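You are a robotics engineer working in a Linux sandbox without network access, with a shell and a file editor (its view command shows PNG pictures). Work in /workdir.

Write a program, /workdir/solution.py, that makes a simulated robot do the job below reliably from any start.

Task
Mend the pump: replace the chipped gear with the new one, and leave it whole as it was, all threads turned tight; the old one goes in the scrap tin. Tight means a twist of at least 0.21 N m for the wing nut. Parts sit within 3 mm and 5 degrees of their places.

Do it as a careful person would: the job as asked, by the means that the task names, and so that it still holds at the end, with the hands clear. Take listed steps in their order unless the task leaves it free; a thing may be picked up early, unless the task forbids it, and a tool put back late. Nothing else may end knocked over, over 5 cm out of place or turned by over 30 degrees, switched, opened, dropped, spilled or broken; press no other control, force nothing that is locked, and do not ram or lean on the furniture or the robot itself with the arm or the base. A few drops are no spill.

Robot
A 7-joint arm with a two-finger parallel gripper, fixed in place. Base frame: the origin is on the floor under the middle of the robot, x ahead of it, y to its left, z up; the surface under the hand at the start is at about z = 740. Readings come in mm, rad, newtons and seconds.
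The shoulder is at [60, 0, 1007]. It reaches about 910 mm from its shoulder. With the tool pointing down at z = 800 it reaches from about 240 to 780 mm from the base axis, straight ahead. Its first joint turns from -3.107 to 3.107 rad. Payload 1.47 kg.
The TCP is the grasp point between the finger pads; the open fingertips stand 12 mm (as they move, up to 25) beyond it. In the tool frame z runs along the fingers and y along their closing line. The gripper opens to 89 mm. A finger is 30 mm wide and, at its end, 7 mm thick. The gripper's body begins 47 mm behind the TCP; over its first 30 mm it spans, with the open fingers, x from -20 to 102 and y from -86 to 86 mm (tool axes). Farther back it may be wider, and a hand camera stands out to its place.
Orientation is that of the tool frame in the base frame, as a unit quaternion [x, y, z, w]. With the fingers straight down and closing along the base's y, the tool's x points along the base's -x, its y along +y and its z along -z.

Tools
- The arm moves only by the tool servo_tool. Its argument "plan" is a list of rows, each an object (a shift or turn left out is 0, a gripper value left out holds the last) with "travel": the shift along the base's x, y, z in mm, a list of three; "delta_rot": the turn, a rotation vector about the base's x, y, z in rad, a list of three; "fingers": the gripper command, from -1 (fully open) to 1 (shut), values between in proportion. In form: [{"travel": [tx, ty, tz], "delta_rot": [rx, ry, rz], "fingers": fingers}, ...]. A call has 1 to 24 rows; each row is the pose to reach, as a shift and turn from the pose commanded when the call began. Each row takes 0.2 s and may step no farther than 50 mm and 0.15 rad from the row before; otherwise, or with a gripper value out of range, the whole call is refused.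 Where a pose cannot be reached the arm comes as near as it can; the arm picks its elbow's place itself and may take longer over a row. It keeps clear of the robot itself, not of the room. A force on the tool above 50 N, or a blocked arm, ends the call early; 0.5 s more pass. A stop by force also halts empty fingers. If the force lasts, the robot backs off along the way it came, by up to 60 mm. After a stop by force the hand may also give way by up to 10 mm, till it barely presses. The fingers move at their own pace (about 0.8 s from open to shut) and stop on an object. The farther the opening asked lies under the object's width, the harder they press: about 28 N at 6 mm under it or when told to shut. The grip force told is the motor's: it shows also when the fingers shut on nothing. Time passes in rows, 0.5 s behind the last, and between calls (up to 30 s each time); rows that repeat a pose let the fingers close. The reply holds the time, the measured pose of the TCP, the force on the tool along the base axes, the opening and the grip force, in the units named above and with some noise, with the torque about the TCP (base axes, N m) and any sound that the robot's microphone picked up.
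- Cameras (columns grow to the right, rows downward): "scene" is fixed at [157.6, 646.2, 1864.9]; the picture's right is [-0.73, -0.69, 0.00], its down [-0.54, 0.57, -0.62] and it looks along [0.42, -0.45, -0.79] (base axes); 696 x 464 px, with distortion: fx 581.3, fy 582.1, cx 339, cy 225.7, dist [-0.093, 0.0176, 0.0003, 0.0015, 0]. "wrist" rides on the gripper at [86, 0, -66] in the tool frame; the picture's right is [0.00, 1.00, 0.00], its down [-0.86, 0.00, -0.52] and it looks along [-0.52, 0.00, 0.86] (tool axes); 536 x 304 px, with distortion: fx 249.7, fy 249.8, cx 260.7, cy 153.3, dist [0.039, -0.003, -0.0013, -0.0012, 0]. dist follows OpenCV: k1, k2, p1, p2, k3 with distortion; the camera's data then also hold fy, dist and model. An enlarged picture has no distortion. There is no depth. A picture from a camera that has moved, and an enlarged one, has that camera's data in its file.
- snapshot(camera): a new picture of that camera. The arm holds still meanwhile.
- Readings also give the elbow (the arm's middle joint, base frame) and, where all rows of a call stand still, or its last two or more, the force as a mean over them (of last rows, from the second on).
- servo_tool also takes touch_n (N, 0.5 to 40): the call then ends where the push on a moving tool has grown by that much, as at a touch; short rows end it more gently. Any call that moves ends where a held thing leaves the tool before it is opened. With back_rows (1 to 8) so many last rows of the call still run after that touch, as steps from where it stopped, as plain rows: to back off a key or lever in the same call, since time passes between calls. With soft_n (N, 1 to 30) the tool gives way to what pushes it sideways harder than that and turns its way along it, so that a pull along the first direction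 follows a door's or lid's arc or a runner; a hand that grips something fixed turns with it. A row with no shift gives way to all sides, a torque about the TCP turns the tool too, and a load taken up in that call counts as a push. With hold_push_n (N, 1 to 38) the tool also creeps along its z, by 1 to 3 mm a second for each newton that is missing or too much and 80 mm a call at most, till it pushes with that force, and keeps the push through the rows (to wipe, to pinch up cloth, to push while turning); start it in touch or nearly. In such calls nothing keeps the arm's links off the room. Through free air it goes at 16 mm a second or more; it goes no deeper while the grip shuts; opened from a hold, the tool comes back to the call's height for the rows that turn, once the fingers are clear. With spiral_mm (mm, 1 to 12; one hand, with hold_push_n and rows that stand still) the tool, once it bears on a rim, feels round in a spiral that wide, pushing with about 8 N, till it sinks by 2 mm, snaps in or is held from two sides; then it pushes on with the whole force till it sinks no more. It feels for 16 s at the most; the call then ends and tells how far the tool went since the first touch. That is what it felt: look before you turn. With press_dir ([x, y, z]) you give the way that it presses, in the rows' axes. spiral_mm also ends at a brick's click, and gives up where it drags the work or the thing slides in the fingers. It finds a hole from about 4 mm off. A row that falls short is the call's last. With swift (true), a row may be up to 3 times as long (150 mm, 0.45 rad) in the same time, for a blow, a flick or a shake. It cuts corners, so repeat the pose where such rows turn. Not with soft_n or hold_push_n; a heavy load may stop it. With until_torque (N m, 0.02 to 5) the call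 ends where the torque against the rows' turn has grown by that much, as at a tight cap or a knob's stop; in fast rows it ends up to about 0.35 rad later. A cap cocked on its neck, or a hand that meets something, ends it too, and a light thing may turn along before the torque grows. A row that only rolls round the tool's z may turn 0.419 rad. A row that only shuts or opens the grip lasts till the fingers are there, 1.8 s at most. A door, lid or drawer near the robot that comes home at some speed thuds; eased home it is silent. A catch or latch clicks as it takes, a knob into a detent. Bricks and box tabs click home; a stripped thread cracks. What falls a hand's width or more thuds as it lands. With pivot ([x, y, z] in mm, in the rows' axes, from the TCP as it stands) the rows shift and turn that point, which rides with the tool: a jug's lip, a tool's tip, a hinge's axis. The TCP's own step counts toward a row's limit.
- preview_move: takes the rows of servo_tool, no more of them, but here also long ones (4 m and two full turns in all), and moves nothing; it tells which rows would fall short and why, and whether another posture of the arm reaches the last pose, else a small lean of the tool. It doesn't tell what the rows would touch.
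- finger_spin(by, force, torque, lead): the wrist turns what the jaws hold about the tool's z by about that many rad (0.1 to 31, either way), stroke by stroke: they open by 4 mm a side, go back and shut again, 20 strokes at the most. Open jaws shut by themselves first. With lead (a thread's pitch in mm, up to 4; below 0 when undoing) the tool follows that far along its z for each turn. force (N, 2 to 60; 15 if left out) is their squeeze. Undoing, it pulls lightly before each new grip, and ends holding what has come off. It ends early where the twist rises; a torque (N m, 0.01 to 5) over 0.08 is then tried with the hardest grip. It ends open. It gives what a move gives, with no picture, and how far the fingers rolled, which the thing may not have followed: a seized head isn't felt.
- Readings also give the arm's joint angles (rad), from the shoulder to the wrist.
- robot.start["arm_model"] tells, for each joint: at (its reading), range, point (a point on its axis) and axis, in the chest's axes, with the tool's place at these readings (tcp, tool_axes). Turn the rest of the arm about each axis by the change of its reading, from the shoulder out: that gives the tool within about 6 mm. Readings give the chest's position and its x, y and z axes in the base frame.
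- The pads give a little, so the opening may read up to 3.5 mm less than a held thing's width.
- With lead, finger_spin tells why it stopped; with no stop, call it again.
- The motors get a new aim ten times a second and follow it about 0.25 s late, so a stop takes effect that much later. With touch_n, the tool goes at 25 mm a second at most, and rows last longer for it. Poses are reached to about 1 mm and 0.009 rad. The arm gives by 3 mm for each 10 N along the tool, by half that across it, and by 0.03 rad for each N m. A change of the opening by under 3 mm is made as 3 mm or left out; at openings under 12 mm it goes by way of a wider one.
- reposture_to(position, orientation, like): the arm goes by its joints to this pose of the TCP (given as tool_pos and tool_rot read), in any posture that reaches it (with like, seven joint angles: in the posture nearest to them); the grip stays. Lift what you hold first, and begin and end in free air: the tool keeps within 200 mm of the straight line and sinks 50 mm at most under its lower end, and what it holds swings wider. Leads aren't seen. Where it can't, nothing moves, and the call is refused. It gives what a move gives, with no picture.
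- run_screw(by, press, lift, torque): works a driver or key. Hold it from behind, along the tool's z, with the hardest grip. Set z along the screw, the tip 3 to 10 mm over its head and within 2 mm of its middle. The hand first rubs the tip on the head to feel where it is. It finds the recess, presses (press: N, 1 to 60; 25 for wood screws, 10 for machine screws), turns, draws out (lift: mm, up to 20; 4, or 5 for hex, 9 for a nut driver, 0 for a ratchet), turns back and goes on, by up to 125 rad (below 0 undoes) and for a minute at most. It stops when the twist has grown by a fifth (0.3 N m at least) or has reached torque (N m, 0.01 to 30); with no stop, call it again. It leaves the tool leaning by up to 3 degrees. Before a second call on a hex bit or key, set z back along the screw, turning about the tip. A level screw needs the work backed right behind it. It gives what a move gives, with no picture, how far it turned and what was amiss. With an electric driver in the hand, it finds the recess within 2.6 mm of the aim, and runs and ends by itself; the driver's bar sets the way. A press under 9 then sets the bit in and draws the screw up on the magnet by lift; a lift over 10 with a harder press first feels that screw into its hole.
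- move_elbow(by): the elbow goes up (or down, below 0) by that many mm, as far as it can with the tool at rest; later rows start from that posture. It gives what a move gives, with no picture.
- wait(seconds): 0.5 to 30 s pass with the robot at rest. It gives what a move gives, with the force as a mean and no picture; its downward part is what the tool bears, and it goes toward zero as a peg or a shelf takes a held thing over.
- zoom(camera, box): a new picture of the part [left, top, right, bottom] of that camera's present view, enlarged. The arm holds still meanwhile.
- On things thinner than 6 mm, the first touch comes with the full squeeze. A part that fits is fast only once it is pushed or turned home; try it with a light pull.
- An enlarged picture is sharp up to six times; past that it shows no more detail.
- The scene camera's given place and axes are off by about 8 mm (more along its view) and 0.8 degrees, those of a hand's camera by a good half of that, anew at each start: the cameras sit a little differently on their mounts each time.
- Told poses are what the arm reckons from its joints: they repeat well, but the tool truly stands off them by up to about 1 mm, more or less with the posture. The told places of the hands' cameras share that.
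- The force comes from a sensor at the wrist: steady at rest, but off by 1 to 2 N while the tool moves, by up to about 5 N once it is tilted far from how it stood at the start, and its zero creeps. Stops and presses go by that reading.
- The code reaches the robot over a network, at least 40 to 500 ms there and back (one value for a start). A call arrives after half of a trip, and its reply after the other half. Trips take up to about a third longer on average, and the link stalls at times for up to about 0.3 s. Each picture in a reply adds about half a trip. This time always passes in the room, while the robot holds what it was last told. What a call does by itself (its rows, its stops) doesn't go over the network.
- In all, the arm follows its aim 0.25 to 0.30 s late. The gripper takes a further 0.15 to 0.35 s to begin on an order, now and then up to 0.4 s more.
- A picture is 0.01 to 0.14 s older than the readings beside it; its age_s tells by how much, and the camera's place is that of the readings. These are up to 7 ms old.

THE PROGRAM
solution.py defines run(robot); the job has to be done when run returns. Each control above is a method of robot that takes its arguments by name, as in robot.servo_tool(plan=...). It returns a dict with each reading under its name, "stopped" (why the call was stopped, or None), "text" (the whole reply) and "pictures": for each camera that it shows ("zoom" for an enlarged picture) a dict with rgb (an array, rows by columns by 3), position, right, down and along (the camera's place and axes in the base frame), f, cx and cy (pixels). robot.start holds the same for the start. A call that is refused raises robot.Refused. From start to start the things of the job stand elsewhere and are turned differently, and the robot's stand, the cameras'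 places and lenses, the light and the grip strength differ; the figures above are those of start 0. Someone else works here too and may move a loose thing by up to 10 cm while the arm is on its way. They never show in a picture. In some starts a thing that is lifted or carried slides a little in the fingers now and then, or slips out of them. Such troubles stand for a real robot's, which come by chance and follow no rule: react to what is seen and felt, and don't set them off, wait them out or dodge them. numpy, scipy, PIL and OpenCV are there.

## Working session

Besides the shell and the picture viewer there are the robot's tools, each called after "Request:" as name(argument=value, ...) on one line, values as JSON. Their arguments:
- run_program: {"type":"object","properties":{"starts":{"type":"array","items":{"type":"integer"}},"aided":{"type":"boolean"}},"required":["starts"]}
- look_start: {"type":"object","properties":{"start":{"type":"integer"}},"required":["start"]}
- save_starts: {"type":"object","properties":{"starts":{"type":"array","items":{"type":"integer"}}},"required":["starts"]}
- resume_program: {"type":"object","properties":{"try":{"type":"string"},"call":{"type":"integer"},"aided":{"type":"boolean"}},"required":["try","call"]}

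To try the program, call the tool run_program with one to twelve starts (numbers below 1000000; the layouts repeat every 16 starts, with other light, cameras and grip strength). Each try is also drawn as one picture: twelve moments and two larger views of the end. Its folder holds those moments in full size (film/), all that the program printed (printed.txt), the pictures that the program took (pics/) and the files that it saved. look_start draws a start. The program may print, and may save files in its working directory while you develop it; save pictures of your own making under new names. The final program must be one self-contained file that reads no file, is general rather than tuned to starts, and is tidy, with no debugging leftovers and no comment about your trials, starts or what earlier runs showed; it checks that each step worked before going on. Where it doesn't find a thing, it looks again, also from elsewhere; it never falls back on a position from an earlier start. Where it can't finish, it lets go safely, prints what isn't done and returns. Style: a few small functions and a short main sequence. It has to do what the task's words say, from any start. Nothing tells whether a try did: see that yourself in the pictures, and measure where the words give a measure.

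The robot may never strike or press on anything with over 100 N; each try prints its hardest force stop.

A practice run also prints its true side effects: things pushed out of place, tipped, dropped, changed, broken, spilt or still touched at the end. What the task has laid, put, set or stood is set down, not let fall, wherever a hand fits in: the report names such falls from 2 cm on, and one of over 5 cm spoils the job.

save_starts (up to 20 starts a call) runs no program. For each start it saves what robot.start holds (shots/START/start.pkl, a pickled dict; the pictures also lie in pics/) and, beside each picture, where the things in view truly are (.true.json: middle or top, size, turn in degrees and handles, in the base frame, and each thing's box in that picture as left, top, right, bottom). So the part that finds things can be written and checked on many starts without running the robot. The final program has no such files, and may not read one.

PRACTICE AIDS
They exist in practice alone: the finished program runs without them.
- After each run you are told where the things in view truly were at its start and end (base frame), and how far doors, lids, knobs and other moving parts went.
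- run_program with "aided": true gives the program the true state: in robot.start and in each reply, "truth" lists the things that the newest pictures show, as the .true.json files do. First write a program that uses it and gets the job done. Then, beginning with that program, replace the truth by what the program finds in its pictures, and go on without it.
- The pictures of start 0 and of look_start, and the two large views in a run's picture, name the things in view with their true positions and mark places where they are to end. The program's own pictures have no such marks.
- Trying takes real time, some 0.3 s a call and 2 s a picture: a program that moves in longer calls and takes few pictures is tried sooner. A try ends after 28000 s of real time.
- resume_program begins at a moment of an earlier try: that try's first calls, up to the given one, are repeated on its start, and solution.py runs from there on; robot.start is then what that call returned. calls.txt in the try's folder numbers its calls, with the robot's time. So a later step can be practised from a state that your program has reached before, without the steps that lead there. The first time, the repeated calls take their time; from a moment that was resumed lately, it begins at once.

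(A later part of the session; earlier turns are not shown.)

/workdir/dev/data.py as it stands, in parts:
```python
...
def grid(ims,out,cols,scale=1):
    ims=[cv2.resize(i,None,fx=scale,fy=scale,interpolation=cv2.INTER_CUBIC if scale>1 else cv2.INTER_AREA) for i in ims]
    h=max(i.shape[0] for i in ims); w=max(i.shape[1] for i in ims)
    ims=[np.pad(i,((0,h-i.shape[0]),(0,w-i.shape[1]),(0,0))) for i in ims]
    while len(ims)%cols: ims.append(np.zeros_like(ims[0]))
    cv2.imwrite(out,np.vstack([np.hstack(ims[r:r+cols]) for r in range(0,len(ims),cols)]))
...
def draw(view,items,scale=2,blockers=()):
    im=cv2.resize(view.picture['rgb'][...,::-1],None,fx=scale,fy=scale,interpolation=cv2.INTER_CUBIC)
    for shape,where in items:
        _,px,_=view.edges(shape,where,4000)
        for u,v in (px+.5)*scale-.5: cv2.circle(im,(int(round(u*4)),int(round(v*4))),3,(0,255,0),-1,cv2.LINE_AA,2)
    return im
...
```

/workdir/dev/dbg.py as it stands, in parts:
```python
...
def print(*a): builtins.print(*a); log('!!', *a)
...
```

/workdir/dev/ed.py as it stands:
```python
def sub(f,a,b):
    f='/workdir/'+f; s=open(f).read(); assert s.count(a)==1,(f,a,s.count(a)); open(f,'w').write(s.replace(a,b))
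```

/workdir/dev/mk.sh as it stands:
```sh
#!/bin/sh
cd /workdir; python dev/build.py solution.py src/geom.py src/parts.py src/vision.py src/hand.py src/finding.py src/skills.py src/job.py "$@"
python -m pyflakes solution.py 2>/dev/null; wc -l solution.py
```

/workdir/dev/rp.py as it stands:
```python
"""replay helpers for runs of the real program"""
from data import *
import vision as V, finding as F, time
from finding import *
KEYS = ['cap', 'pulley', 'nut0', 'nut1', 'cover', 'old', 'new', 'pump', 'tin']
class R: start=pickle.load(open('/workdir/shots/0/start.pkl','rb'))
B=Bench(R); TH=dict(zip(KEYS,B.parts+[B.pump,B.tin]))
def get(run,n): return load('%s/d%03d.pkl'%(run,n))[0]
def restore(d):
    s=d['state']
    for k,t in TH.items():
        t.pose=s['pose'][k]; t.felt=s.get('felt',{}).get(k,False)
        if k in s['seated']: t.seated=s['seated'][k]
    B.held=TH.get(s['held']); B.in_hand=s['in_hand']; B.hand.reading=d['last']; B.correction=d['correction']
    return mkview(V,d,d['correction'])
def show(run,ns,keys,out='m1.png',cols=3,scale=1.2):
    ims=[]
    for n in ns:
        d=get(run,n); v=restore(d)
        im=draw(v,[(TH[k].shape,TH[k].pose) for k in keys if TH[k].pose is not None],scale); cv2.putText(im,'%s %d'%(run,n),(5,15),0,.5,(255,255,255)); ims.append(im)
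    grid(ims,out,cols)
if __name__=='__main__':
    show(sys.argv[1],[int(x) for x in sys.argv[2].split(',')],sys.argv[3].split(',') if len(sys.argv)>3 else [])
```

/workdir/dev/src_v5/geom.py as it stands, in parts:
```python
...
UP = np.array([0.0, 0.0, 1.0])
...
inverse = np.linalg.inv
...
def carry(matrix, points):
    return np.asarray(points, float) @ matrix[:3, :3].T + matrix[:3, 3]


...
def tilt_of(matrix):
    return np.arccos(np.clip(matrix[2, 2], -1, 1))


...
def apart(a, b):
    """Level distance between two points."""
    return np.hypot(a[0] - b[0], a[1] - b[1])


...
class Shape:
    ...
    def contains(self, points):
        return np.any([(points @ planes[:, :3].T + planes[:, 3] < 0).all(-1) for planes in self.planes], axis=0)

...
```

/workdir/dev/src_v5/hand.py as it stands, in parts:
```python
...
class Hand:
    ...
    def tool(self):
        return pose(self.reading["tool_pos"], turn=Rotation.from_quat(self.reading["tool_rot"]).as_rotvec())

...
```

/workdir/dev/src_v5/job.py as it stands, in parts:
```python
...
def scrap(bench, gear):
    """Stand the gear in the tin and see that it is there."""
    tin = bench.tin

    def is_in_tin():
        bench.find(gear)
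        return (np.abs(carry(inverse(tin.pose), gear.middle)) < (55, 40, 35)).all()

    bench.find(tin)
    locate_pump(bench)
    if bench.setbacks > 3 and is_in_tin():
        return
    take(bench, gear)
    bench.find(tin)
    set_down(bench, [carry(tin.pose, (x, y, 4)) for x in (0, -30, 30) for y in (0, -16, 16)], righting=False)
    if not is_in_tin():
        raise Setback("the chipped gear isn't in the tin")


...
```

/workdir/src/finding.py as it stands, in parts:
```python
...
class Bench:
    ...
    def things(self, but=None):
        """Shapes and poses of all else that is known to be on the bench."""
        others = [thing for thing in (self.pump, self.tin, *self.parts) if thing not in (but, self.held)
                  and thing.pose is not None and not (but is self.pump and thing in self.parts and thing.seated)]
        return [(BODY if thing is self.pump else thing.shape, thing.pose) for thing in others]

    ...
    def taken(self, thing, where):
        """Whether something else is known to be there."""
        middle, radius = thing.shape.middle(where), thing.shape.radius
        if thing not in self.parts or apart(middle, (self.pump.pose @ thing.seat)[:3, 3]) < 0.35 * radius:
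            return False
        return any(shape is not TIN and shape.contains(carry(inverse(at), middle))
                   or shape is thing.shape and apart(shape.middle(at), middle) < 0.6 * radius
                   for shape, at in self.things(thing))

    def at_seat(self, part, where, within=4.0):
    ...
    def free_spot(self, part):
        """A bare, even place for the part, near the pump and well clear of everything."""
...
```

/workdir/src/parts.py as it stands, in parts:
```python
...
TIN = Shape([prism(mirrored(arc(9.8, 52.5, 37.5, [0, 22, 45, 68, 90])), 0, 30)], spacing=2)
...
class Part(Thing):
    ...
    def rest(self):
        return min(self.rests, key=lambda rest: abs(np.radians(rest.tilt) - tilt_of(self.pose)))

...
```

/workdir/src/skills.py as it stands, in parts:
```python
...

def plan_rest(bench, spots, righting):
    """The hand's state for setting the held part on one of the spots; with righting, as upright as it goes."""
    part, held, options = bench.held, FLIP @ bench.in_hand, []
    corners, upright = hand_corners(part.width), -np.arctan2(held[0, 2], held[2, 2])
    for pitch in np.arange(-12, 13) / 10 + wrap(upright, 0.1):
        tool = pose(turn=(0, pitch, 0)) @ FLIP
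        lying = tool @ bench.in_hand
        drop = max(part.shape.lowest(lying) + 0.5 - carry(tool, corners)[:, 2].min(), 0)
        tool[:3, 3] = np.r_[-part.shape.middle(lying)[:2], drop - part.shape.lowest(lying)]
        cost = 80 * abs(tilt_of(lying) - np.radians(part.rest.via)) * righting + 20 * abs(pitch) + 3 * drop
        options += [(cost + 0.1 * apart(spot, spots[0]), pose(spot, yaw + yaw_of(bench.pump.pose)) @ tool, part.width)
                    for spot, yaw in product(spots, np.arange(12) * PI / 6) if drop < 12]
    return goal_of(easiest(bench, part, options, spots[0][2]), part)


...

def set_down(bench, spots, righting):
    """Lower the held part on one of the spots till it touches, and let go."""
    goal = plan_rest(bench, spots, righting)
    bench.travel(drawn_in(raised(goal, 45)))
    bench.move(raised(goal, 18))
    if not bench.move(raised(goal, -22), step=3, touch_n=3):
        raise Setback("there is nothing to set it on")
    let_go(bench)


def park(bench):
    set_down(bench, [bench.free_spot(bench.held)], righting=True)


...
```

```bash
cd /workdir/dev; export PYTHONDONTWRITEBYTECODE=1; cat > t9.py <<'E'
from ed import sub
sub('src/finding.py','''        """Whether something else is known to be there."""
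        middle, radius = thing.shape.middle(where), thing.shape.radius
        if thing not in self.parts or apart(middle, (self.pump.pose @ thing.seat)[:3, 3]) < 0.35 * radius:
            return False
        return any(shape is not TIN and shape.contains(carry(inverse(at), middle))
                   or shape is thing.shape and apart(shape.middle(at), middle) < 0.6 * radius
                   for shape, at in self.things(thing))
''','''        """Whether something else is known to be there. A part always has room on its seat and right above it."""
        if thing not in self.parts:
            return False
        radius, core = thing.shape.radius, carry(where, [thing.shape.centre, UP * thing.belly])
        x, y, z = carry(inverse(self.pump.pose @ thing.seat), core[1])
        return (np.hypot(x, y) > 0.35 * radius or z < thing.belly - 6) and any(
            shape is not TIN and shape.contains(carry(inverse(at), core)).any()
            or shape is thing.shape and apart(shape.middle(at), core[0]) < 0.6 * radius
            for shape, at in self.things(thing))
''')
sub('src/skills.py','''def plan_rest(bench, spots, righting):
    """The hand's state for setting the held part on one of the spots; with righting, as upright as it goes."""''','''def plan_rest(bench, spots, tilt):
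    """The hand's state for setting the held part on one of the spots, as nearly as it goes at the tilt (degrees), if any."""''')
sub('src/skills.py','''        cost = 80 * abs(tilt_of(lying) - np.radians(part.rest.via)) * righting + 20 * abs(pitch) + 3 * drop
''','''        cost = 20 * abs(pitch) + 3 * drop + (0 if tilt is None else 80 * abs(tilt_of(lying) - np.radians(tilt)))
''')
sub('src/skills.py','''def set_down(bench, spots, righting):''','''def set_down(bench, spots, tilt=None):''')
sub('src/skills.py','''plan_rest(bench, spots, righting)
''','''plan_rest(bench, spots, tilt)
''')
sub('src/skills.py','''    set_down(bench, [bench.free_spot(bench.held)], righting=True)
''','''    """Set the held part down on the bench: upright, or else as it lay if it was only to be fetched."""
    part = bench.held
    set_down(bench, [bench.free_spot(part)], part.rest.tilt if part.rough else part.rest.via)
''')
sub('src/job.py',''', righting=False)''',''')''')
E
python t9.py; cd ..; dev/mk.sh dev/dbg.py dev/drop2.py
```

```text
1499 solution.py
```

Request:
run_program(starts=[104,105,106,107,108,109], aided=true)

```text
start 104: the program ran to its end; ended at 2051 s after 903 calls; force stops 0; side effects: none; picture: runs/028_start104/film.png
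truly, at the start (base frame, mm): new gear middle [539.0, 5.0, 774.0], turned 38.0 degrees; pump cover middle [635.0, 280.0, 804.0], turned -90.0 degrees; belt pulley middle [635.0, 298.0, 828.0], turned -90.0 degrees; wing nut middle [635.0, 332.0, 813.0], turned -90.0 degrees; wing nut middle [635.0, 228.0, 813.0], turned -90.0 degrees; yellow shaft cap middle [635.0, 298.0, 851.0], turned -90.0 degrees; tin top [740.0, 30.0, 756.0], turned -90.0 degrees; pump body middle [635.0, 280.0, 784.0], turned -90.0 degrees
truly, at the end (base frame, mm): drive gear middle [635.0, 298.0, 809.0], turned -89.0 degrees; new gear middle [570.0, -65.0, 774.0], turned -48.0 degrees; pump cover middle [390.0, 55.0, 750.0], turned 30.0 degrees; belt pulley middle [460.0, 406.0, 754.0], turned -90.0 degrees; wing nut middle [550.0, 125.0, 761.0], turned -90.0 degrees; wing nut middle [471.0, 184.0, 749.0], turned 90.0 degrees; yellow shaft cap middle [460.0, 285.0, 748.0], turned -90.0 degrees; chipped gear middle [744.0, 28.0, 777.0], turned 163.0 degrees; tin top [740.0, 30.0, 756.0], turned -90.0 degrees; pump body middle [635.0, 281.0, 784.0], turned -90.0 degrees; pump parts board middle [675.0, 280.0, 751.0], turned -90.0 degrees; scrap tin middle [740.0, 30.0, 767.0], turned -90.0 degrees; gear pump leaflet middle [943.0, 262.0, 873.0], turned -90.0 degrees
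Setback: the cover slipped out of the fingers.
Setback: the chipped gear isn't to be seen.
Setback: something is in the way at the chipped gear.
Setback: the chipped gear has moved.
Setback: the chipped gear has moved.
Setback: the fingers missed the chipped gear.

start 105: the program ran to its end; ended at 2853 s after 1625 calls; force stops 0; side effects: none; picture: runs/028_start105/film.png
truly, at the start (base frame, mm): new gear middle [511.0, -129.0, 774.0], turned -90.0 degrees; pump cover middle [585.0, 130.0, 804.0], turned -90.0 degrees; belt pulley middle [585.0, 148.0, 828.0], turned -90.0 degrees; wing nut middle [585.0, 182.0, 813.0], turned -90.0 degrees; wing nut middle [585.0, 78.0, 813.0], turned -90.0 degrees; yellow shaft cap middle [585.0, 148.0, 851.0], turned -90.0 degrees; tin top [690.0, -120.0, 756.0], turned -90.0 degrees; pump body middle [585.0, 130.0, 784.0], turned -90.0 degrees; pump parts board middle [625.0, 130.0, 751.0], turned -90.0 degrees
truly, at the end (base frame, mm): drive gear middle [585.0, 148.0, 809.0], turned -99.0 degrees; new gear middle [559.0, 403.0, 773.0], turned 180.0 degrees; pump cover middle [349.0, 345.0, 750.0], turned -150.0 degrees; belt pulley middle [410.0, 174.0, 754.0], turned -90.0 degrees; wing nut middle [429.0, 53.0, 749.0], turned -90.0 degrees; wing nut middle [499.0, -26.0, 761.0], turned 90.0 degrees; yellow shaft cap middle [530.0, 295.0, 760.0], turned -90.0 degrees; chipped gear middle [689.0, -120.0, 778.0], turned 144.0 degrees; tin top [690.0, -120.0, 756.0], turned -90.0 degrees; pump body middle [585.0, 130.0, 784.0], turned -90.0 degrees; pump parts board middle [625.0, 130.0, 751.0], turned -90.0 degrees; scrap tin middle [690.0, -120.0, 767.0], turned -90.0 degrees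; gear pump leaflet middle [895.0, 130.0, 873.0], turned -90.0 degrees
Setback: the cover doesn't stand up.
Setback: the cover doesn't stand up.
Setback: the new gear isn't to be seen.
Setback: the new gear isn't to be seen.
Setback: the new gear isn't to be seen.
Setback: the new gear isn't to be seen.
Setback: the new gear isn't to be seen.
Setback: the new gear isn't to be seen.
Setback: the new gear isn't to be seen.
Setback: the new gear isn't to be seen.
FAILED new gear 1

start 106: the program ran to its end; ended at 2738 s after 1609 calls; force stops 0; side effects: none; picture: runs/028_start106/film.png
truly, at the start (base frame, mm): new gear middle [550.0, -71.0, 774.0], turned -21.0 degrees; pump cover middle [585.0, 180.0, 804.0], turned -90.0 degrees; belt pulley middle [585.0, 198.0, 828.0], turned -90.0 degrees; wing nut middle [585.0, 232.0, 813.0], turned -90.0 degrees; wing nut middle [585.0, 128.0, 813.0], turned -90.0 degrees; yellow shaft cap middle [585.0, 198.0, 851.0], turned -90.0 degrees; tin top [690.0, -70.0, 756.0], turned -90.0 degrees
truly, at the end (base frame, mm): drive gear middle [585.0, 199.0, 809.0], turned -85.0 degrees; new gear middle [382.0, 10.0, 761.0], turned -180.0 degrees; pump cover middle [394.0, 373.0, 750.0], turned 0.0 degrees; belt pulley middle [401.0, 213.0, 754.0], turned -87.0 degrees; wing nut middle [492.0, 32.0, 761.0], turned -90.0 degrees; wing nut middle [424.0, 102.0, 749.0], turned 90.0 degrees; yellow shaft cap middle [544.0, 353.0, 760.0], turned -90.0 degrees; chipped gear middle [690.0, -62.0, 777.0], turned 179.0 degrees; tin top [690.0, -70.0, 756.0], turned -90.0 degrees; pump body middle [585.0, 180.0, 784.0], turned -90.0 degrees; pump parts board middle [625.0, 180.0, 751.0], turned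 -90.0 degrees; scrap tin middle [690.0, -70.0, 767.0], turned -90.0 degrees; gear pump leaflet middle [895.0, 180.0, 873.0], turned -90.0 degrees
Setback: the cover has moved.
Setback: the new gear isn't to be seen.
Setback: the new gear isn't to be seen.
Setback: the new gear isn't to be seen.
Setback: the new gear isn't to be seen.
Setback: the new gear isn't to be seen.
Setback: the new gear isn't to be seen.
Setback: the new gear isn't to be seen.
Setback: the new gear isn't to be seen.
FAILED new gear 2

start 107: the program ran to its end; ended at 1543 s after 954 calls; force stops 0; side effects: none; picture: runs/028_start107/film.png
truly, at the start (base frame, mm): new gear middle [516.0, 150.0, 774.0], turned -112.0 degrees; pump cover middle [585.0, 280.0, 804.0], turned -90.0 degrees; belt pulley middle [585.0, 298.0, 828.0], turned -90.0 degrees; wing nut middle [585.0, 332.0, 813.0], turned -90.0 degrees; wing nut middle [585.0, 228.0, 813.0], turned -90.0 degrees; yellow shaft cap middle [585.0, 298.0, 851.0], turned -90.0 degrees; tin top [575.0, -1.0, 756.0], turned -1.0 degrees; scrap tin middle [575.0, -1.0, 767.0], turned -1.0 degrees; pump body middle [585.0, 280.0, 784.0], turned -90.0 degrees; pump parts board middle [625.0, 280.0, 751.0], turned -90.0 degrees
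truly, at the end (base frame, mm): drive gear middle [585.0, 298.0, 809.0], turned -90.0 degrees; new gear middle [516.0, 150.0, 774.0], turned -112.0 degrees; pump cover middle [610.0, 284.0, 825.0], turned 88.0 degrees; belt pulley middle [403.0, 330.0, 754.0], turned -88.0 degrees; wing nut middle [683.0, 131.0, 761.0], turned -90.0 degrees; wing nut middle [423.0, 210.0, 749.0], turned 90.0 degrees; yellow shaft cap middle [503.0, 441.0, 760.0], turned -90.0 degrees; chipped gear middle [585.0, 263.0, 788.0], turned -72.0 degrees; tin top [575.0, -1.0, 756.0], turned -1.0 degrees; pump body middle [585.0, 281.0, 784.0], turned -90.0 degrees; pump parts board middle [625.0, 280.0, 751.0], turned -90.0 degrees; scrap tin middle [575.0, -1.0, 767.0], turned -1.0 degrees; gear pump leaflet middle [898.0, 274.0, 873.0], turned -89.0 degrees
Setback: the cover isn't to be seen.
Setback: the cover isn't to be seen.
Setback: the cover isn't to be seen.
Setback: the cover isn't to be seen.
Setback: the cover isn't to be seen.
Setback: the cover isn't to be seen.
Setback: the cover has moved.
Setback: the pump isn't to be seen.
FAILED cover 1

start 108: the program ran to its end; ended at 3448 s after 1949 calls; force stops 0; side effects: none; picture: runs/028_start108/film.png
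truly, at the start (base frame, mm): new gear middle [590.0, 76.0, 774.0], turned -158.0 degrees; pump cover middle [635.0, 330.0, 804.0], turned -90.0 degrees; belt pulley middle [635.0, 348.0, 828.0], turned -90.0 degrees; wing nut middle [635.0, 382.0, 813.0], turned -90.0 degrees; wing nut middle [635.0, 278.0, 813.0], turned -90.0 degrees; yellow shaft cap middle [635.0, 348.0, 851.0], turned -90.0 degrees; tin top [740.0, 80.0, 756.0], turned -90.0 degrees
truly, at the end (base frame, mm): drive gear middle [635.0, 348.0, 809.0], turned -81.0 degrees; new gear middle [575.0, -5.0, 774.0], turned 144.0 degrees; pump cover middle [414.0, 54.0, 750.0], turned -61.0 degrees; belt pulley middle [445.0, 216.0, 754.0], turned -90.0 degrees; wing nut middle [485.0, 446.0, 749.0], turned -90.0 degrees; wing nut middle [545.0, 174.0, 761.0], turned 90.0 degrees; yellow shaft cap middle [474.0, 345.0, 748.0], turned -90.0 degrees; chipped gear middle [729.0, 47.0, 777.0], turned -66.0 degrees; tin top [740.0, 80.0, 756.0], turned -90.0 degrees; pump body middle [635.0, 330.0, 784.0], turned -90.0 degrees; pump parts board middle [675.0, 330.0, 751.0], turned -90.0 degrees; scrap tin middle [740.0, 80.0, 767.0], turned -90.0 degrees; gear pump leaflet middle [945.0, 330.0, 873.0], turned -90.0 degrees
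Setback: the fingers missed the cover.
Setback: the fingers missed the cover.
Setback: the chipped gear isn't to be seen.
Setback: the chipped gear isn't to be seen.
Setback: the chipped gear isn't to be seen.
Setback: something is in the way at the chipped gear.
Setback: the chipped gear has moved.
Setback: the new gear isn't to be seen.
Setback: the new gear isn't to be seen.
Setback: the new gear isn't to be seen.
Setback: the new gear isn't to be seen.
Setback: the new gear isn't to be seen.
Setback: the new gear isn't to be seen.
Setback: the new gear isn't to be seen.

start 109: the program ran to its end; ended at 1654 s after 782 calls; force stops 0; side effects: none; picture: runs/028_start109/film.png
truly, at the start (base frame, mm): new gear middle [658.0, -43.0, 774.0], turned -100.0 degrees; pump cover middle [735.0, 130.0, 804.0], turned -90.0 degrees; belt pulley middle [735.0, 148.0, 828.0], turned -90.0 degrees; wing nut middle [735.0, 182.0, 813.0], turned -90.0 degrees; wing nut middle [735.0, 78.0, 813.0], turned -90.0 degrees; yellow shaft cap middle [735.0, 148.0, 851.0], turned -90.0 degrees; tin top [840.0, -120.0, 756.0], turned -90.0 degrees
truly, at the end (base frame, mm): drive gear middle [735.0, 148.0, 809.0], turned -93.0 degrees; new gear middle [678.0, -149.0, 774.0], turned -36.0 degrees; pump cover middle [529.0, -158.0, 750.0], turned -30.0 degrees; belt pulley middle [538.0, 23.0, 754.0], turned -90.0 degrees; yellow shaft cap middle [558.0, 145.0, 748.0], turned -99.0 degrees; chipped gear middle [813.0, -112.0, 772.0], turned 104.0 degrees; tin top [840.0, -119.0, 756.0], turned -90.0 degrees; pump body middle [735.0, 131.0, 784.0], turned -90.0 degrees; pump parts board middle [775.0, 130.0, 751.0], turned -90.0 degrees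; scrap tin middle [840.0, -119.0, 767.0], turned -90.0 degrees; gear pump leaflet middle [1049.0, 65.0, 873.0], turned -90.0 degrees
Setback: something is in the way at the cover.
Setback: something is in the way at the cover.
Setback: something is in the way at the cover.
Setback: the chipped gear has moved.
```

```bash
cd /workdir; for s in 105:1 106:2 108:1; do k=${s#*:}; s=${s%:*}; echo "--- $s"; grep TOSS runs/028_start$s/log.txt | tail -3;  awk "/===== again new gear $k/{f=1} f" runs/028_start$s/log.txt | awk '/zoom d/{z=$3} /RECOG/{printf "%s:%s%s%s%s ", z,$2,$5,$6,$7} /!!|GRIP/{print "\n"$0; n++; if(n>1) exit}' ; done; awk '/===== again cover 1/{f=1} f' runs/028_start105/log.txt | grep -E '=====|TOSS|GRIP|BUMP|!!|INHAND|SPOT|REFINE2' | head -70| cut -c1-170
```

```text
--- 105
TOSS chipped gear [12. -0.]
TOSS chipped gear [23. 21.]
TOSS new gear [ 4. -4.]
d192:0.43[584.112.766.] d193:0.26[584.112.777.] d194:0.21[584.100.794.] d195:0.45[584.90.762.] d196:0.18[584.148.842.] d197:0.17[584.160.794.] d198:0.09[584.170.762.] d199:0.05[448.131.748.] d200:0.17[529.-46.748.] d201:0.17[553.-72.748.] d202:0.23[799.105.748.] d203:0.24[797.47.748.] d204:0.08[690.-95.755.] d205:0.20[805.0.748.] d206:0.17[829.138.748.] d207:0.14[794.-46.748.] d208:0.08[690.-145. d209:0.27[585.114.767.] d211:0.33[584.115.768.] 
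    GRIP rough w 25.3 tip [ 3.  9. 24.] line [ 1.  -0.3 -0. ] lean 17 0.9s
d212:0.30[584.114.768.] d214:0.24[559.395.751.] d216:0.23[557.390.748.] d217:0.12[583.521.748.] d218:0.05[431.416.748.] d219:0.11[473.509.748.] d220:0.07[682.506.748.] d221:0.07[404.462.748.] d222:0.12[584.170.762.] d223:0.30[781.339.748.] d224:0.08[760.509.748.] d225:0.16[584.160.794.] d226:0.17[584.148.842.] d227:0.08[584.112.766.] d228:0.09[584.112.777.] d229:0.12[584.100.794.] d230:0.11[584.90.762.] d231:0.00[690.-95.755.] d232:0.00[690.-145. d233:0.12[796.322.744.] d235:0.23[562.402.748.] d236:0.18[587.528.748.] d237:0.12[473.513.748.] d238:0.16[779.350.748.] d239:0.09[410.225.748.] d240:0.03[584.170.762.] d241:0.12[584.160.794.] d242:0.18[763.516.748.] d243:0.10[584.148.842.] d244:0.14[799.294.748.] d245:0.18[799.251.748.] d246:0.12[584.112.766.] d247:0.17[584.112.777.] d248:0.11[584.100.794.] d249:0.03[584.90.762.] d250:0.16[690.-95.755.] d251:0.06[690.-145. d253:0.17[562.392.748.] d254:0.19[550.420.748.] d255:0.10[536.495.748.] d256:0.11[448.408.748.] d257:0.16[602.515.748.] d258:0.09[484.504.748.] d259:0.10[695.497.748.] d260:0.19[584.170.762.] d261:0.38[584.160.794.] d262:0.09[769.507.748.] d263:0.06[584.148.842.] d264:0.00[584.112.766.] d265:0.00[584.112.777.] d266:0.00[584.100.794.] d267:0.00[584.90.762.] d268:0.00[690.-95.755.] d269:0.00[690.-145. d270:0.17[560.198.794.] d272:0.12[485.170.748.] d273:0.09[440.130.748.] d274:0.07[450.185.748.] d275:0.07[465.64.748.] d276:0.09[584.148.842.] d277:0.18[584.160.794.] d278:0.16[584.170.762.] d279:0.14[584.112.766.] d280:0.14[584.112.777.] d281:0.17[584.100.794.] d282:0.06[584.90.762.] d283:0.05[347.130.748.] d284:0.13[528.-46.748.] d285:0.12[552.-68.748.] d286:0.21[549.383.748.] d287:0.12[690.-95.755.] d288:0.09[690.-145. d290:0.17[425.753.748.]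 d291:0.14[488.772.748.] d292:0.10[534.802.748.] d293:0.13[395.801.748.] d294:0.20[345.778.748.] d295:0.21[351.810.748.] d296:0.23[324.807.748.] d297:0.19[353.861.748.] d298:0.00[584.170.762.] d299:0.00[584.160.794.] d300:0.00[584.148.842.] d301:0.00[584.112.766.] d302:0.00[584.112.777.] d303:0.00[584.100.794.] d304:0.00[584.90.762.] d305:0.00[690.-95.755.] d306:0.00[690.-145. 
!! Setback: the new gear isn't to be seen.
--- 106
TOSS chipped gear [-42.  42.]
TOSS new gear [-5. -3.]
TOSS new gear [  1. -14.]
d258:0.20[584.153.793.] d259:0.42[584.143.761.] d260:0.43[584.165.765.] d261:0.28[584.165.776.] d262:0.11[584.201.841.] d263:0.18[584.213.793.] d264:0.00[584.223.761.] d265:0.14[528.6.747.] d266:0.13[553.-18.747.] d267:0.21[796.159.747.] d268:0.26[796.99.747.] d269:0.14[689.-41.754.] d270:0.19[801.53.747.] d271:0.22[825.192.747.] d272:0.21[790.296.747.] d273:0.16[793.9.747.] d274:0.11[690.-91.754.] d275:0.48[584.166.769.] d277:0.46[584.166.769.] 
    GRIP rough w 25.3 tip [ 3.  9. 23.] line [ 1.  -0.3  0. ] lean 17 0.7s
d278:0.23[584.167.768.] d280:0.22[383.3.739.] d282:0.27[374.18.747.] d283:0.10[438.24.747.] d284:0.03[378.-80.747.] d285:0.16[525.9.747.] d286:0.16[551.-18.747.] d287:0.10[432.171.747.] d288:0.06[434.-176. d289:0.09[584.142.761.] d290:0.10[584.152.793.] d291:0.12[584.164.765.] d292:0.10[584.164.776.] d293:0.06[570.-206. d294:0.09[584.200.841.] d295:0.11[584.212.793.] d296:0.10[584.222.761.] d297:0.10[689.-41.754.] d298:0.11[690.-91.754.] d299:0.22[378.12.745.] d301:0.20[377.16.747.] d302:0.04[387.-71.747.] d303:0.10[530.9.747.] d304:0.11[554.-15.747.] d305:0.06[207.49.747.] d306:0.10[473.-185. d307:0.07[197.121.747.] d308:0.07[174.-101. d309:0.14[584.142.761.] d310:0.15[584.152.793.] d311:0.11[584.164.765.] d312:0.15[584.164.776.] d313:0.19[584.200.841.]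 d314:0.17[584.212.793.] d315:0.07[584.222.761.] d316:0.14[689.-41.754.] d317:0.14[690.-91.754.] d319:0.12[380.-2.747.] d320:0.11[530.-42.747.] d321:0.13[396.159.747.] d322:0.10[441.154.747.] d323:0.10[554.-18.747.] d324:0.06[207.-45.747.] d325:0.07[192.7.747.] d326:0.19[201.-132. d327:0.16[584.142.761.] d328:0.27[584.152.793.] d329:0.14[584.164.765.] d330:0.19[584.164.776.] d331:0.05[584.200.841.] d332:0.11[584.212.793.] d333:0.18[584.222.761.] d334:0.10[689.-41.754.] d335:0.07[690.-91.754.] d336:0.19[548.163.793.] d338:0.11[466.-196. d339:0.08[388.-403. d340:0.09[423.-405. d341:0.08[357.-441. d342:0.11[303.-454. d343:0.10[277.-460. d344:0.11[471.-441. d345:0.17[528.-40.747.] d346:0.22[690.-91.754.] d347:0.32[689.-41.754.] d348:0.00[584.142.761.] d349:0.00[584.152.793.] d350:0.00[584.164.765.] d351:0.00[584.164.776.] d352:0.00[584.200.841.] d353:0.00[584.212.793.] d354:0.00[584.222.761.] d355:0.05[650.-81.755.] d357:0.10[342.313.747.] d358:0.06[378.247.747.] d359:0.10[336.181.747.] d360:0.03[244.181.747.] d361:0.20[187.182.747.] d362:0.14[430.175.747.] d363:0.13[186.415.747.] d364:0.18[361.13.747.] d365:0.11[584.222.761.] d366:0.07[584.212.793.] d367:0.20[584.200.841.] d368:0.15[584.164.765.] d369:0.18[584.164.776.] d370:0.00[584.152.793.] d371:0.06[584.142.761.] d372:0.17[689.-41.754.] d373:0.12[690.-91.754.] 
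!! Setback: the new gear isn't to be seen.
--- 108
TOSS new gear [ 3. -5.]
TOSS new gear [12. -2.]
TOSS new gear [26. -6.]
d528:0.24[634.312.764.] d529:0.28[634.312.776.] d530:0.19[634.300.792.] d531:0.44[634.290.760.] d532:0.17[634.348.840.] d533:0.17[634.360.792.] d534:0.12[634.370.760.] d535:0.09[579.152.746.] d536:0.12[603.128.746.] d537:0.22[849.303.746.] d538:0.26[850.242.746.] d539:0.10[739.105.754.] d540:0.24[852.198.746.] d541:0.22[877.339.746.] d542:0.17[844.444.746.] d543:0.19[739.55.754.] d544:0.14[841.485.746.] d545:0.52[636.314.765.] d547:0.45[633.315.766.] 
    GRIP rough w 25.3 tip [ 3.  9. 24.] line [ 1.  -0.3  0. ] lean 17 0.7s
d548:0.15[633.315.766.] d550:0.11[574.-4.750.] d552:0.23[574.-15.746.] d553:0.23[568.8.746.] d554:0.17[570.-70.746.] d555:0.13[520.-51.746.] d556:0.16[630.-64.746.] d557:0.15[579.107.746.] d558:0.15[603.131.746.] d559:0.19[739.55.754.] d560:0.12[739.105.754.] d561:0.14[805.-52.746.] d562:0.10[634.290.760.] d563:0.12[634.300.792.] d564:0.03[634.312.764.] d565:0.15[634.312.776.] d566:0.00[634.348.840.] d567:0.21[634.360.792.] d568:0.19[634.370.760.] d570:0.23[567.3.746.] d571:0.10[582.-64.746.] d572:0.10[526.-45.746.] d573:0.10[642.-55.746.] d574:0.11[604.129.746.] d575:0.12[411.-33.746.] d576:0.06[741.-57.746.] d577:0.13[739.55.754.] d578:0.19[739.105.754.] d579:0.11[474.-244. d580:0.00[634.290.760.] d581:0.00[634.300.792.] d582:0.00[634.312.764.] d583:0.00[634.312.776.] d584:0.00[634.348.840.] d585:0.00[634.360.792.] d586:0.00[634.370.760.] d588:0.10[576.-1.746.] d589:0.11[523.-57.746.] d590:0.10[582.-85.746.] d591:0.10[640.-75.746.] d592:0.16[577.99.746.] d593:0.13[630.98.746.] d594:0.20[604.129.746.] d595:0.17[739.55.754.] d596:0.10[739.105.754.] d597:0.12[453.162.746.] d598:0.11[634.290.760.] d599:0.17[634.300.792.] d600:0.20[634.312.764.]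 d601:0.18[634.312.776.] d602:0.00[634.348.840.] d603:0.35[634.360.792.] d604:0.20[634.370.760.] d605:0.19[590.336.792.] d607:0.08[514.-293. d608:0.08[448.-274. d609:0.11[415.-301. d610:0.13[385.-290. d611:0.11[355.-334. d612:0.09[536.-424. d613:0.09[352.-391. d614:0.08[520.-56.746.] d615:0.09[739.55.754.] d616:0.00[739.105.754.] d617:0.00[634.290.760.] d618:0.00[634.300.792.] d619:0.00[634.312.764.] d620:0.00[634.312.776.] d621:0.00[634.348.840.] d622:0.00[634.360.792.] d623:0.00[634.370.760.] d625:0.04[514.262.746.] d626:0.06[440.262.746.] d627:0.12[488.318.746.] d628:0.15[586.229.746.] d629:0.15[578.154.746.] d630:0.03[394.321.746.] d631:0.19[634.290.760.] d632:0.13[634.300.792.] d633:0.20[634.312.764.] d634:0.17[634.312.776.] d635:0.17[601.129.746.] d636:0.10[634.348.840.] d637:0.08[634.360.792.] d638:0.00[634.370.760.] d639:0.42[565.6.746.] d640:0.11[739.105.754.] d641:0.11[739.55.754.] d642:0.14[577.-2.745.] 
!! Setback: the new gear isn't to be seen.
===== again cover 1
    GRIP rough w 58.2 tip [-19.   0.   0.] line [0.  1.  0.1] lean 34 1.1s
    REFINE2 0.70 cover at [503.5 134.  761.2] yaw 90.8 tilt 176.6 | err [-0.5 -0.  -1.8] yaw 83.0 tilt 177
    INHAND [15.1 -1.3 33.2] pitch -146.1 cover at [502.5 134.7 792.1] yaw 97.6 tilt 176.4 | err [-0.5 -0.3 -0.9] yaw 84.0 tilt 177
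    SPOT [389. 334. 748.] 0.0s
    GRIP proper w 58.0 tip [ 3. -0. 12.] line [0. 1. 0.] lean 29 0.0s
    REFINE2 0.62 cover at [389.8 334.4 749. ] yaw -129.3 tilt 179.5 | err [-0.2 -0.6 -1. ] yaw 90.0 tilt 180
    INHAND [-8.3 -0.1 11.7] pitch 151.1 cover at [389.6 334.5 781.7] yaw -139.3 tilt 179.8 | err [-0.4 -0.5 -0.3] yaw 90.0 tilt 180
    SPOT [389. 334. 748.] 0.0s
    GRIP proper w 58.0 tip [ 2.  0. 13.] line [-0. -1.  0.] lean 29 0.0s
    REFINE2 0.68 cover at [341.9 405.8 749.4] yaw -30.6 tilt 179.6 | err [-0.1 -0.2 -0.6] yaw 71.0 tilt 180
    INHAND [-4.3 -0.6  9.5] pitch 151.2 cover at [341.2 405.5 781.5] yaw -169.5 tilt 179.8 | err [-0.8 -0.5 -0.5] yaw 71.0 tilt 180
    SPOT [389. 334. 748.] 0.0s
    GRIP proper w 58.0 tip [-3.  0. 12.] line [-0. -1.  0.] lean 29 0.0s
    REFINE2 0.70 cover at [298.1 397.4 749.5] yaw -0.9 tilt 179.0 | err [ 0.1  0.4 -0.5] yaw 132.0 tilt 180
    INHAND [-8.3 -0.3 12.1] pitch 151.3 cover at [298.  396.9 781.9] yaw -20.9 tilt 179.5 | err [-0.  -0.1 -1.1] yaw 132.0 tilt 180
    SPOT [389. 334. 748.] 0.0s
!! Setback: the cover doesn't stand up.
    GRIP proper w 58.0 tip [ 3. -0. 12.] line [-0.  1.  0.] lean 29 0.0s
    REFINE2 0.70 cover at [333.3 415.6 749.1] yaw 88.0 tilt 179.5 | err [-0.7 -0.4 -0.9] yaw -158.0 tilt 180
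    INHAND [-8.8 -0.1 12.4] pitch 151.4 cover at [333.  415.7 782.4] yaw 166.5 tilt 179.8 | err [-1.  -0.3 -0.6] yaw -158.0 tilt 180
    SPOT [349. 344. 748.] 0.0s
    GRIP proper w 58.0 tip [ 0. -0.  2.] line [-0.  1.  0.] lean 0 0.0s
    REFINE2 0.64 cover at [305.7 370.6 748.9] yaw 146.2 tilt 0.0 | err [-0.3  0.6 -1.1] yaw -34.0 tilt 0
    INHAND [-0.2 -0.2 23.5] pitch 0.0 cover at [306.  371.4 782.5] yaw 146.3 tilt 0.2 | err [-1.   0.4 -0.5] yaw -34.0 tilt 0
TOSS cover [33.  3.]
===== again cover 2
    GRIP rough w 58.1 tip [-11.   0.   7.] line [-0. -1.  0.] lean 17 1.1s
    REFINE2 0.66 cover at [675.9 124.2 761.1] yaw -1.7 tilt 179.7 | err [-0.1 -0.8 -0.9] yaw 75.0 tilt 180
    INHAND [-12.5   0.1  17. ] pitch 162.6 cover at [675.6 124.8 794.8] yaw 20.6 tilt 179.8 | err [-0.4 -0.2 -0.2] yaw 75.0 tilt 180
    SPOT [389. 334. 748.] 0.0s
    GRIP proper w 58.0 tip [-3.  0. 12.] line [ 0. -1.  0.] lean 29 0.0s
    REFINE2 0.67 cover at [388.8 333.8 749.2] yaw -20.9 tilt 179.4 | err [-0.2 -0.2 -0.8] yaw 90.0 tilt 180
    INHAND [-8.  -0.3 11.6] pitch 151.1 cover at [388.2 334.  782. ] yaw -24.0 tilt 179.7 | err [-0.8  0.  -1. ] yaw 90.0 tilt 180
    SPOT [389. 334. 748.] 0.0s
    GRIP proper w 58.0 tip [0. 0. 2.] line [0. 1. 0.] lean 0 0.0s
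    REFINE2 0.57 cover at [340.7 357.  749. ] yaw -25.7 tilt 0.0 | err [-0.3  0.  -1. ] yaw 154.0 tilt 0
    INHAND [-0.  -0.2 23.4] pitch 0.0 cover at [340.4 357.2 782.9] yaw -25.7 tilt 0.0 | err [ 0.4  0.2 -1.1] yaw 154.0 tilt 0
TOSS cover [23. -1.]
===== again cover 3
    GRIP rough w 58.0 tip [-19.  -0.  -1.] line [ 0.  1. -0.] lean 34 1.2s
    REFINE2 0.67 cover at [670.4 135.1 760.6] yaw 62.1 tilt 179.2 | err [-0.6  0.1 -1.4] yaw 101.0 tilt 180
    INHAND [15.9  0.2 31.6] pitch -145.8 cover at [669.7 134.5 793.8] yaw 93.0 tilt 179.0 | err [-0.3 -0.5 -1.2] yaw 101.0 tilt 180
    SPOT [389. 334. 748.] 0.0s
    GRIP proper w 58.0 tip [ 3. -0. 12.] line [-0.  1.  0.] lean 29 0.0s
    REFINE2 0.66 cover at [388.9 334.  749.5] yaw -165.4 tilt 179.6 | err [-0.1 -0.  -0.5] yaw 90.0 tilt 180
    INHAND [-7.8 -0.3 12. ] pitch 151.0 cover at [388.2 334.5 782.4] yaw -154.1 tilt 179.8 | err [-0.8 -0.5 -0.6] yaw 89.0 tilt 180
    SPOT [389. 334. 748.] 0.0s
    GRIP proper w 58.0 tip [ 2. -0. 13.] line [-0.  1.  0.] lean 29 0.0s
    REFINE2 0.66 cover at [349.3 424.3 749.4] yaw 157.8 tilt 179.7 | err [-0.7  0.3 -0.6] yaw 61.0 tilt 180
    INHAND [-8.5 -0.4 11.4] pitch 151.3 cover at [349.1 424.2 781.9] yaw -76.0 tilt 179.9 | err [-0.9  0.2 -0.1] yaw 61.0 tilt 180
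    SPOT [389. 334. 748.] 0.0s
    GRIP proper w 58.0 tip [-3. -0. 12.] line [-0. -1. -0.] lean 29 0.0s
    REFINE2 0.70 cover at [330.7 390.9 749.2] yaw 30.2 tilt 179.6 | err [-0.3 -0.1 -0.8] yaw 129.0 tilt 180
    INHAND [-8.4 -0.  12.2] pitch 151.1 cover at [330.7 390.3 781.8] yaw -0.1 tilt 179.6 | err [-0.3  0.3 -0.2] yaw 129.0 tilt 180
    SPOT [389. 334. 748.] 0.0s
!! Setback: the cover doesn't stand up.
    GRIP proper w 58.0 tip [-3.  0. 12.] line [-0. -1.  0.] lean 29 0.0s
    REFINE2 0.73 cover at [387.1 434.3 749.2] yaw -47.2 tilt 179.5 | err [ 0.1 -0.7 -0.8] yaw 88.0 tilt 180
    INHAND [-8.6 -0.6 12.4] pitch 151.1 cover at [385.7 433.9 782.7] yaw 12.5 tilt 179.6 | err [-0.3 -0.1 -0.3] yaw 88.0 tilt 180
    SPOT [349. 344. 748.] 0.0s
    GRIP proper w 58.0 tip [0. 0. 2.] line [ 0. -1.  0.] lean 0 0.0s
    REFINE2 0.56 cover at [301.6 366.  749.2] yaw -25.9 tilt 0.0 | err [-0.4  0.  -0.8] yaw 154.0 tilt 0
    INHAND [ 0.4 -0.2 24.5] pitch 0.0 cover at [301.9 365.9 782.4] yaw -26.0 tilt 0.1 | err [-0.1  0.9 -0.6] yaw 154.0 tilt 0
    SPOT [349. 344. 748.] 0.0s
===== again chipped gear 0
    GRIP proper w 10.0 tip [ 0. -0. 31.] line [-0.3  1.   0. ] lean 0 0.0s
    REFINE2f 0.42 chipped gear at [584.  112.8 787.6] yaw 72.6 tilt 0.0 | err [ 0.   0.8 -0.4] yaw -72.0 tilt 0
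    INHAND [ 1.2  0.4 55.3] pitch 0.0 chipped gear at [583.8 112.1 849.1] yaw 72.1 tilt 0.2 | err [-0.2  0.1  0.1] yaw -72.0 tilt 0
TOSS chipped gear [-7.  1.]
```

```bash
cd /workdir/dev; export PYTHONDONTWRITEBYTECODE=1; python - <<'E'
from rp import *
ims=[]
for run,n,k in [('028_start105',211,'new'),('028_start105',213,'new'),('028_start105',214,'new'),('028_start106',277,'new'),('028_start106',279,'new'),('028_start106',280,'new'),('028_start108',550,'new'),('028_start108',642,'new'),('028_start107',45,'cover')]:
    d=get(run,n); v=restore(d); th=TH[k]
    w=B.hand.tool@B.in_hand if B.held else th.pose
    print(run,n,[(t['centre'],t['tilt'],t['size']) for t in d['truth'] if t['name'] in ('new gear','pump cover')], None if w is None else (th.shape.middle(w).round(),np.degrees(tilt_of(w)).round()))
    im=draw(v,[(th.shape,w)] if w is not None and n in (211,213,279) else [],1.0); cv2.putText(im,'%s %d'%(run[-3:],n),(85,15),0,.5,(255,255,255)); ims.append(im[:,80:456])
grid(ims,'m1.png',3)
E
```

```text
028_start105 211 [([584.0, 113.0, 796.0], 63, [42.0, 40.0, 44.0]), ([349.0, 345.0, 750.0], 0, [126.0, 58.0, 20.0])] (array([584., 115., 793.]), np.float64(62.0))
028_start105 213 [([584.0, 114.0, 829.0], 63, [42.0, 40.0, 44.0]), ([349.0, 345.0, 750.0], 0, [126.0, 58.0, 20.0])] (array([583., 114., 828.]), np.float64(64.0))
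028_start105 214 [([559.0, 403.0, 773.0], 90, [42.0, 40.0, 44.0]), ([349.0, 345.0, 750.0], 0, [126.0, 58.0, 20.0])] (array([559., 395., 776.]), np.float64(69.0))
028_start106 277 [([585.0, 164.0, 796.0], 65, [42.0, 40.0, 44.0]), ([394.0, 373.0, 750.0], 0, [126.0, 58.0, 20.0])] (array([584., 166., 794.]), np.float64(66.0))
028_start106 279 [([584.0, 164.0, 830.0], 65, [42.0, 40.0, 44.0]), ([394.0, 373.0, 750.0], 0, [126.0, 58.0, 20.0])] (array([585., 166., 830.]), np.float64(66.0))
028_start106 280 [([382.0, 10.0, 761.0], 90, [42.0, 40.0, 44.0]), ([394.0, 373.0, 750.0], 0, [126.0, 58.0, 20.0])] (array([383.,   3., 763.]), np.float64(69.0))
028_start108 550 [([575.0, 3.0, 773.0], 90, [42.0, 40.0, 44.0]), ([414.0, 54.0, 750.0], 0, [126.0, 58.0, 20.0])] (array([574.,  -4., 775.]), np.float64(69.0))
028_start108 642 [([575.0, 3.0, 773.0], 90, [42.0, 40.0, 44.0]), ([414.0, 54.0, 750.0], 0, [126.0, 58.0, 20.0])] (array([577.,  -2., 766.]), np.float64(90.0))
028_start107 45 [([516.0, 150.0, 774.0], 0, [42.0, 40.0, 44.0]), ([610.0, 284.0, 825.0], 67, [126.0, 58.0, 20.0])] None
```

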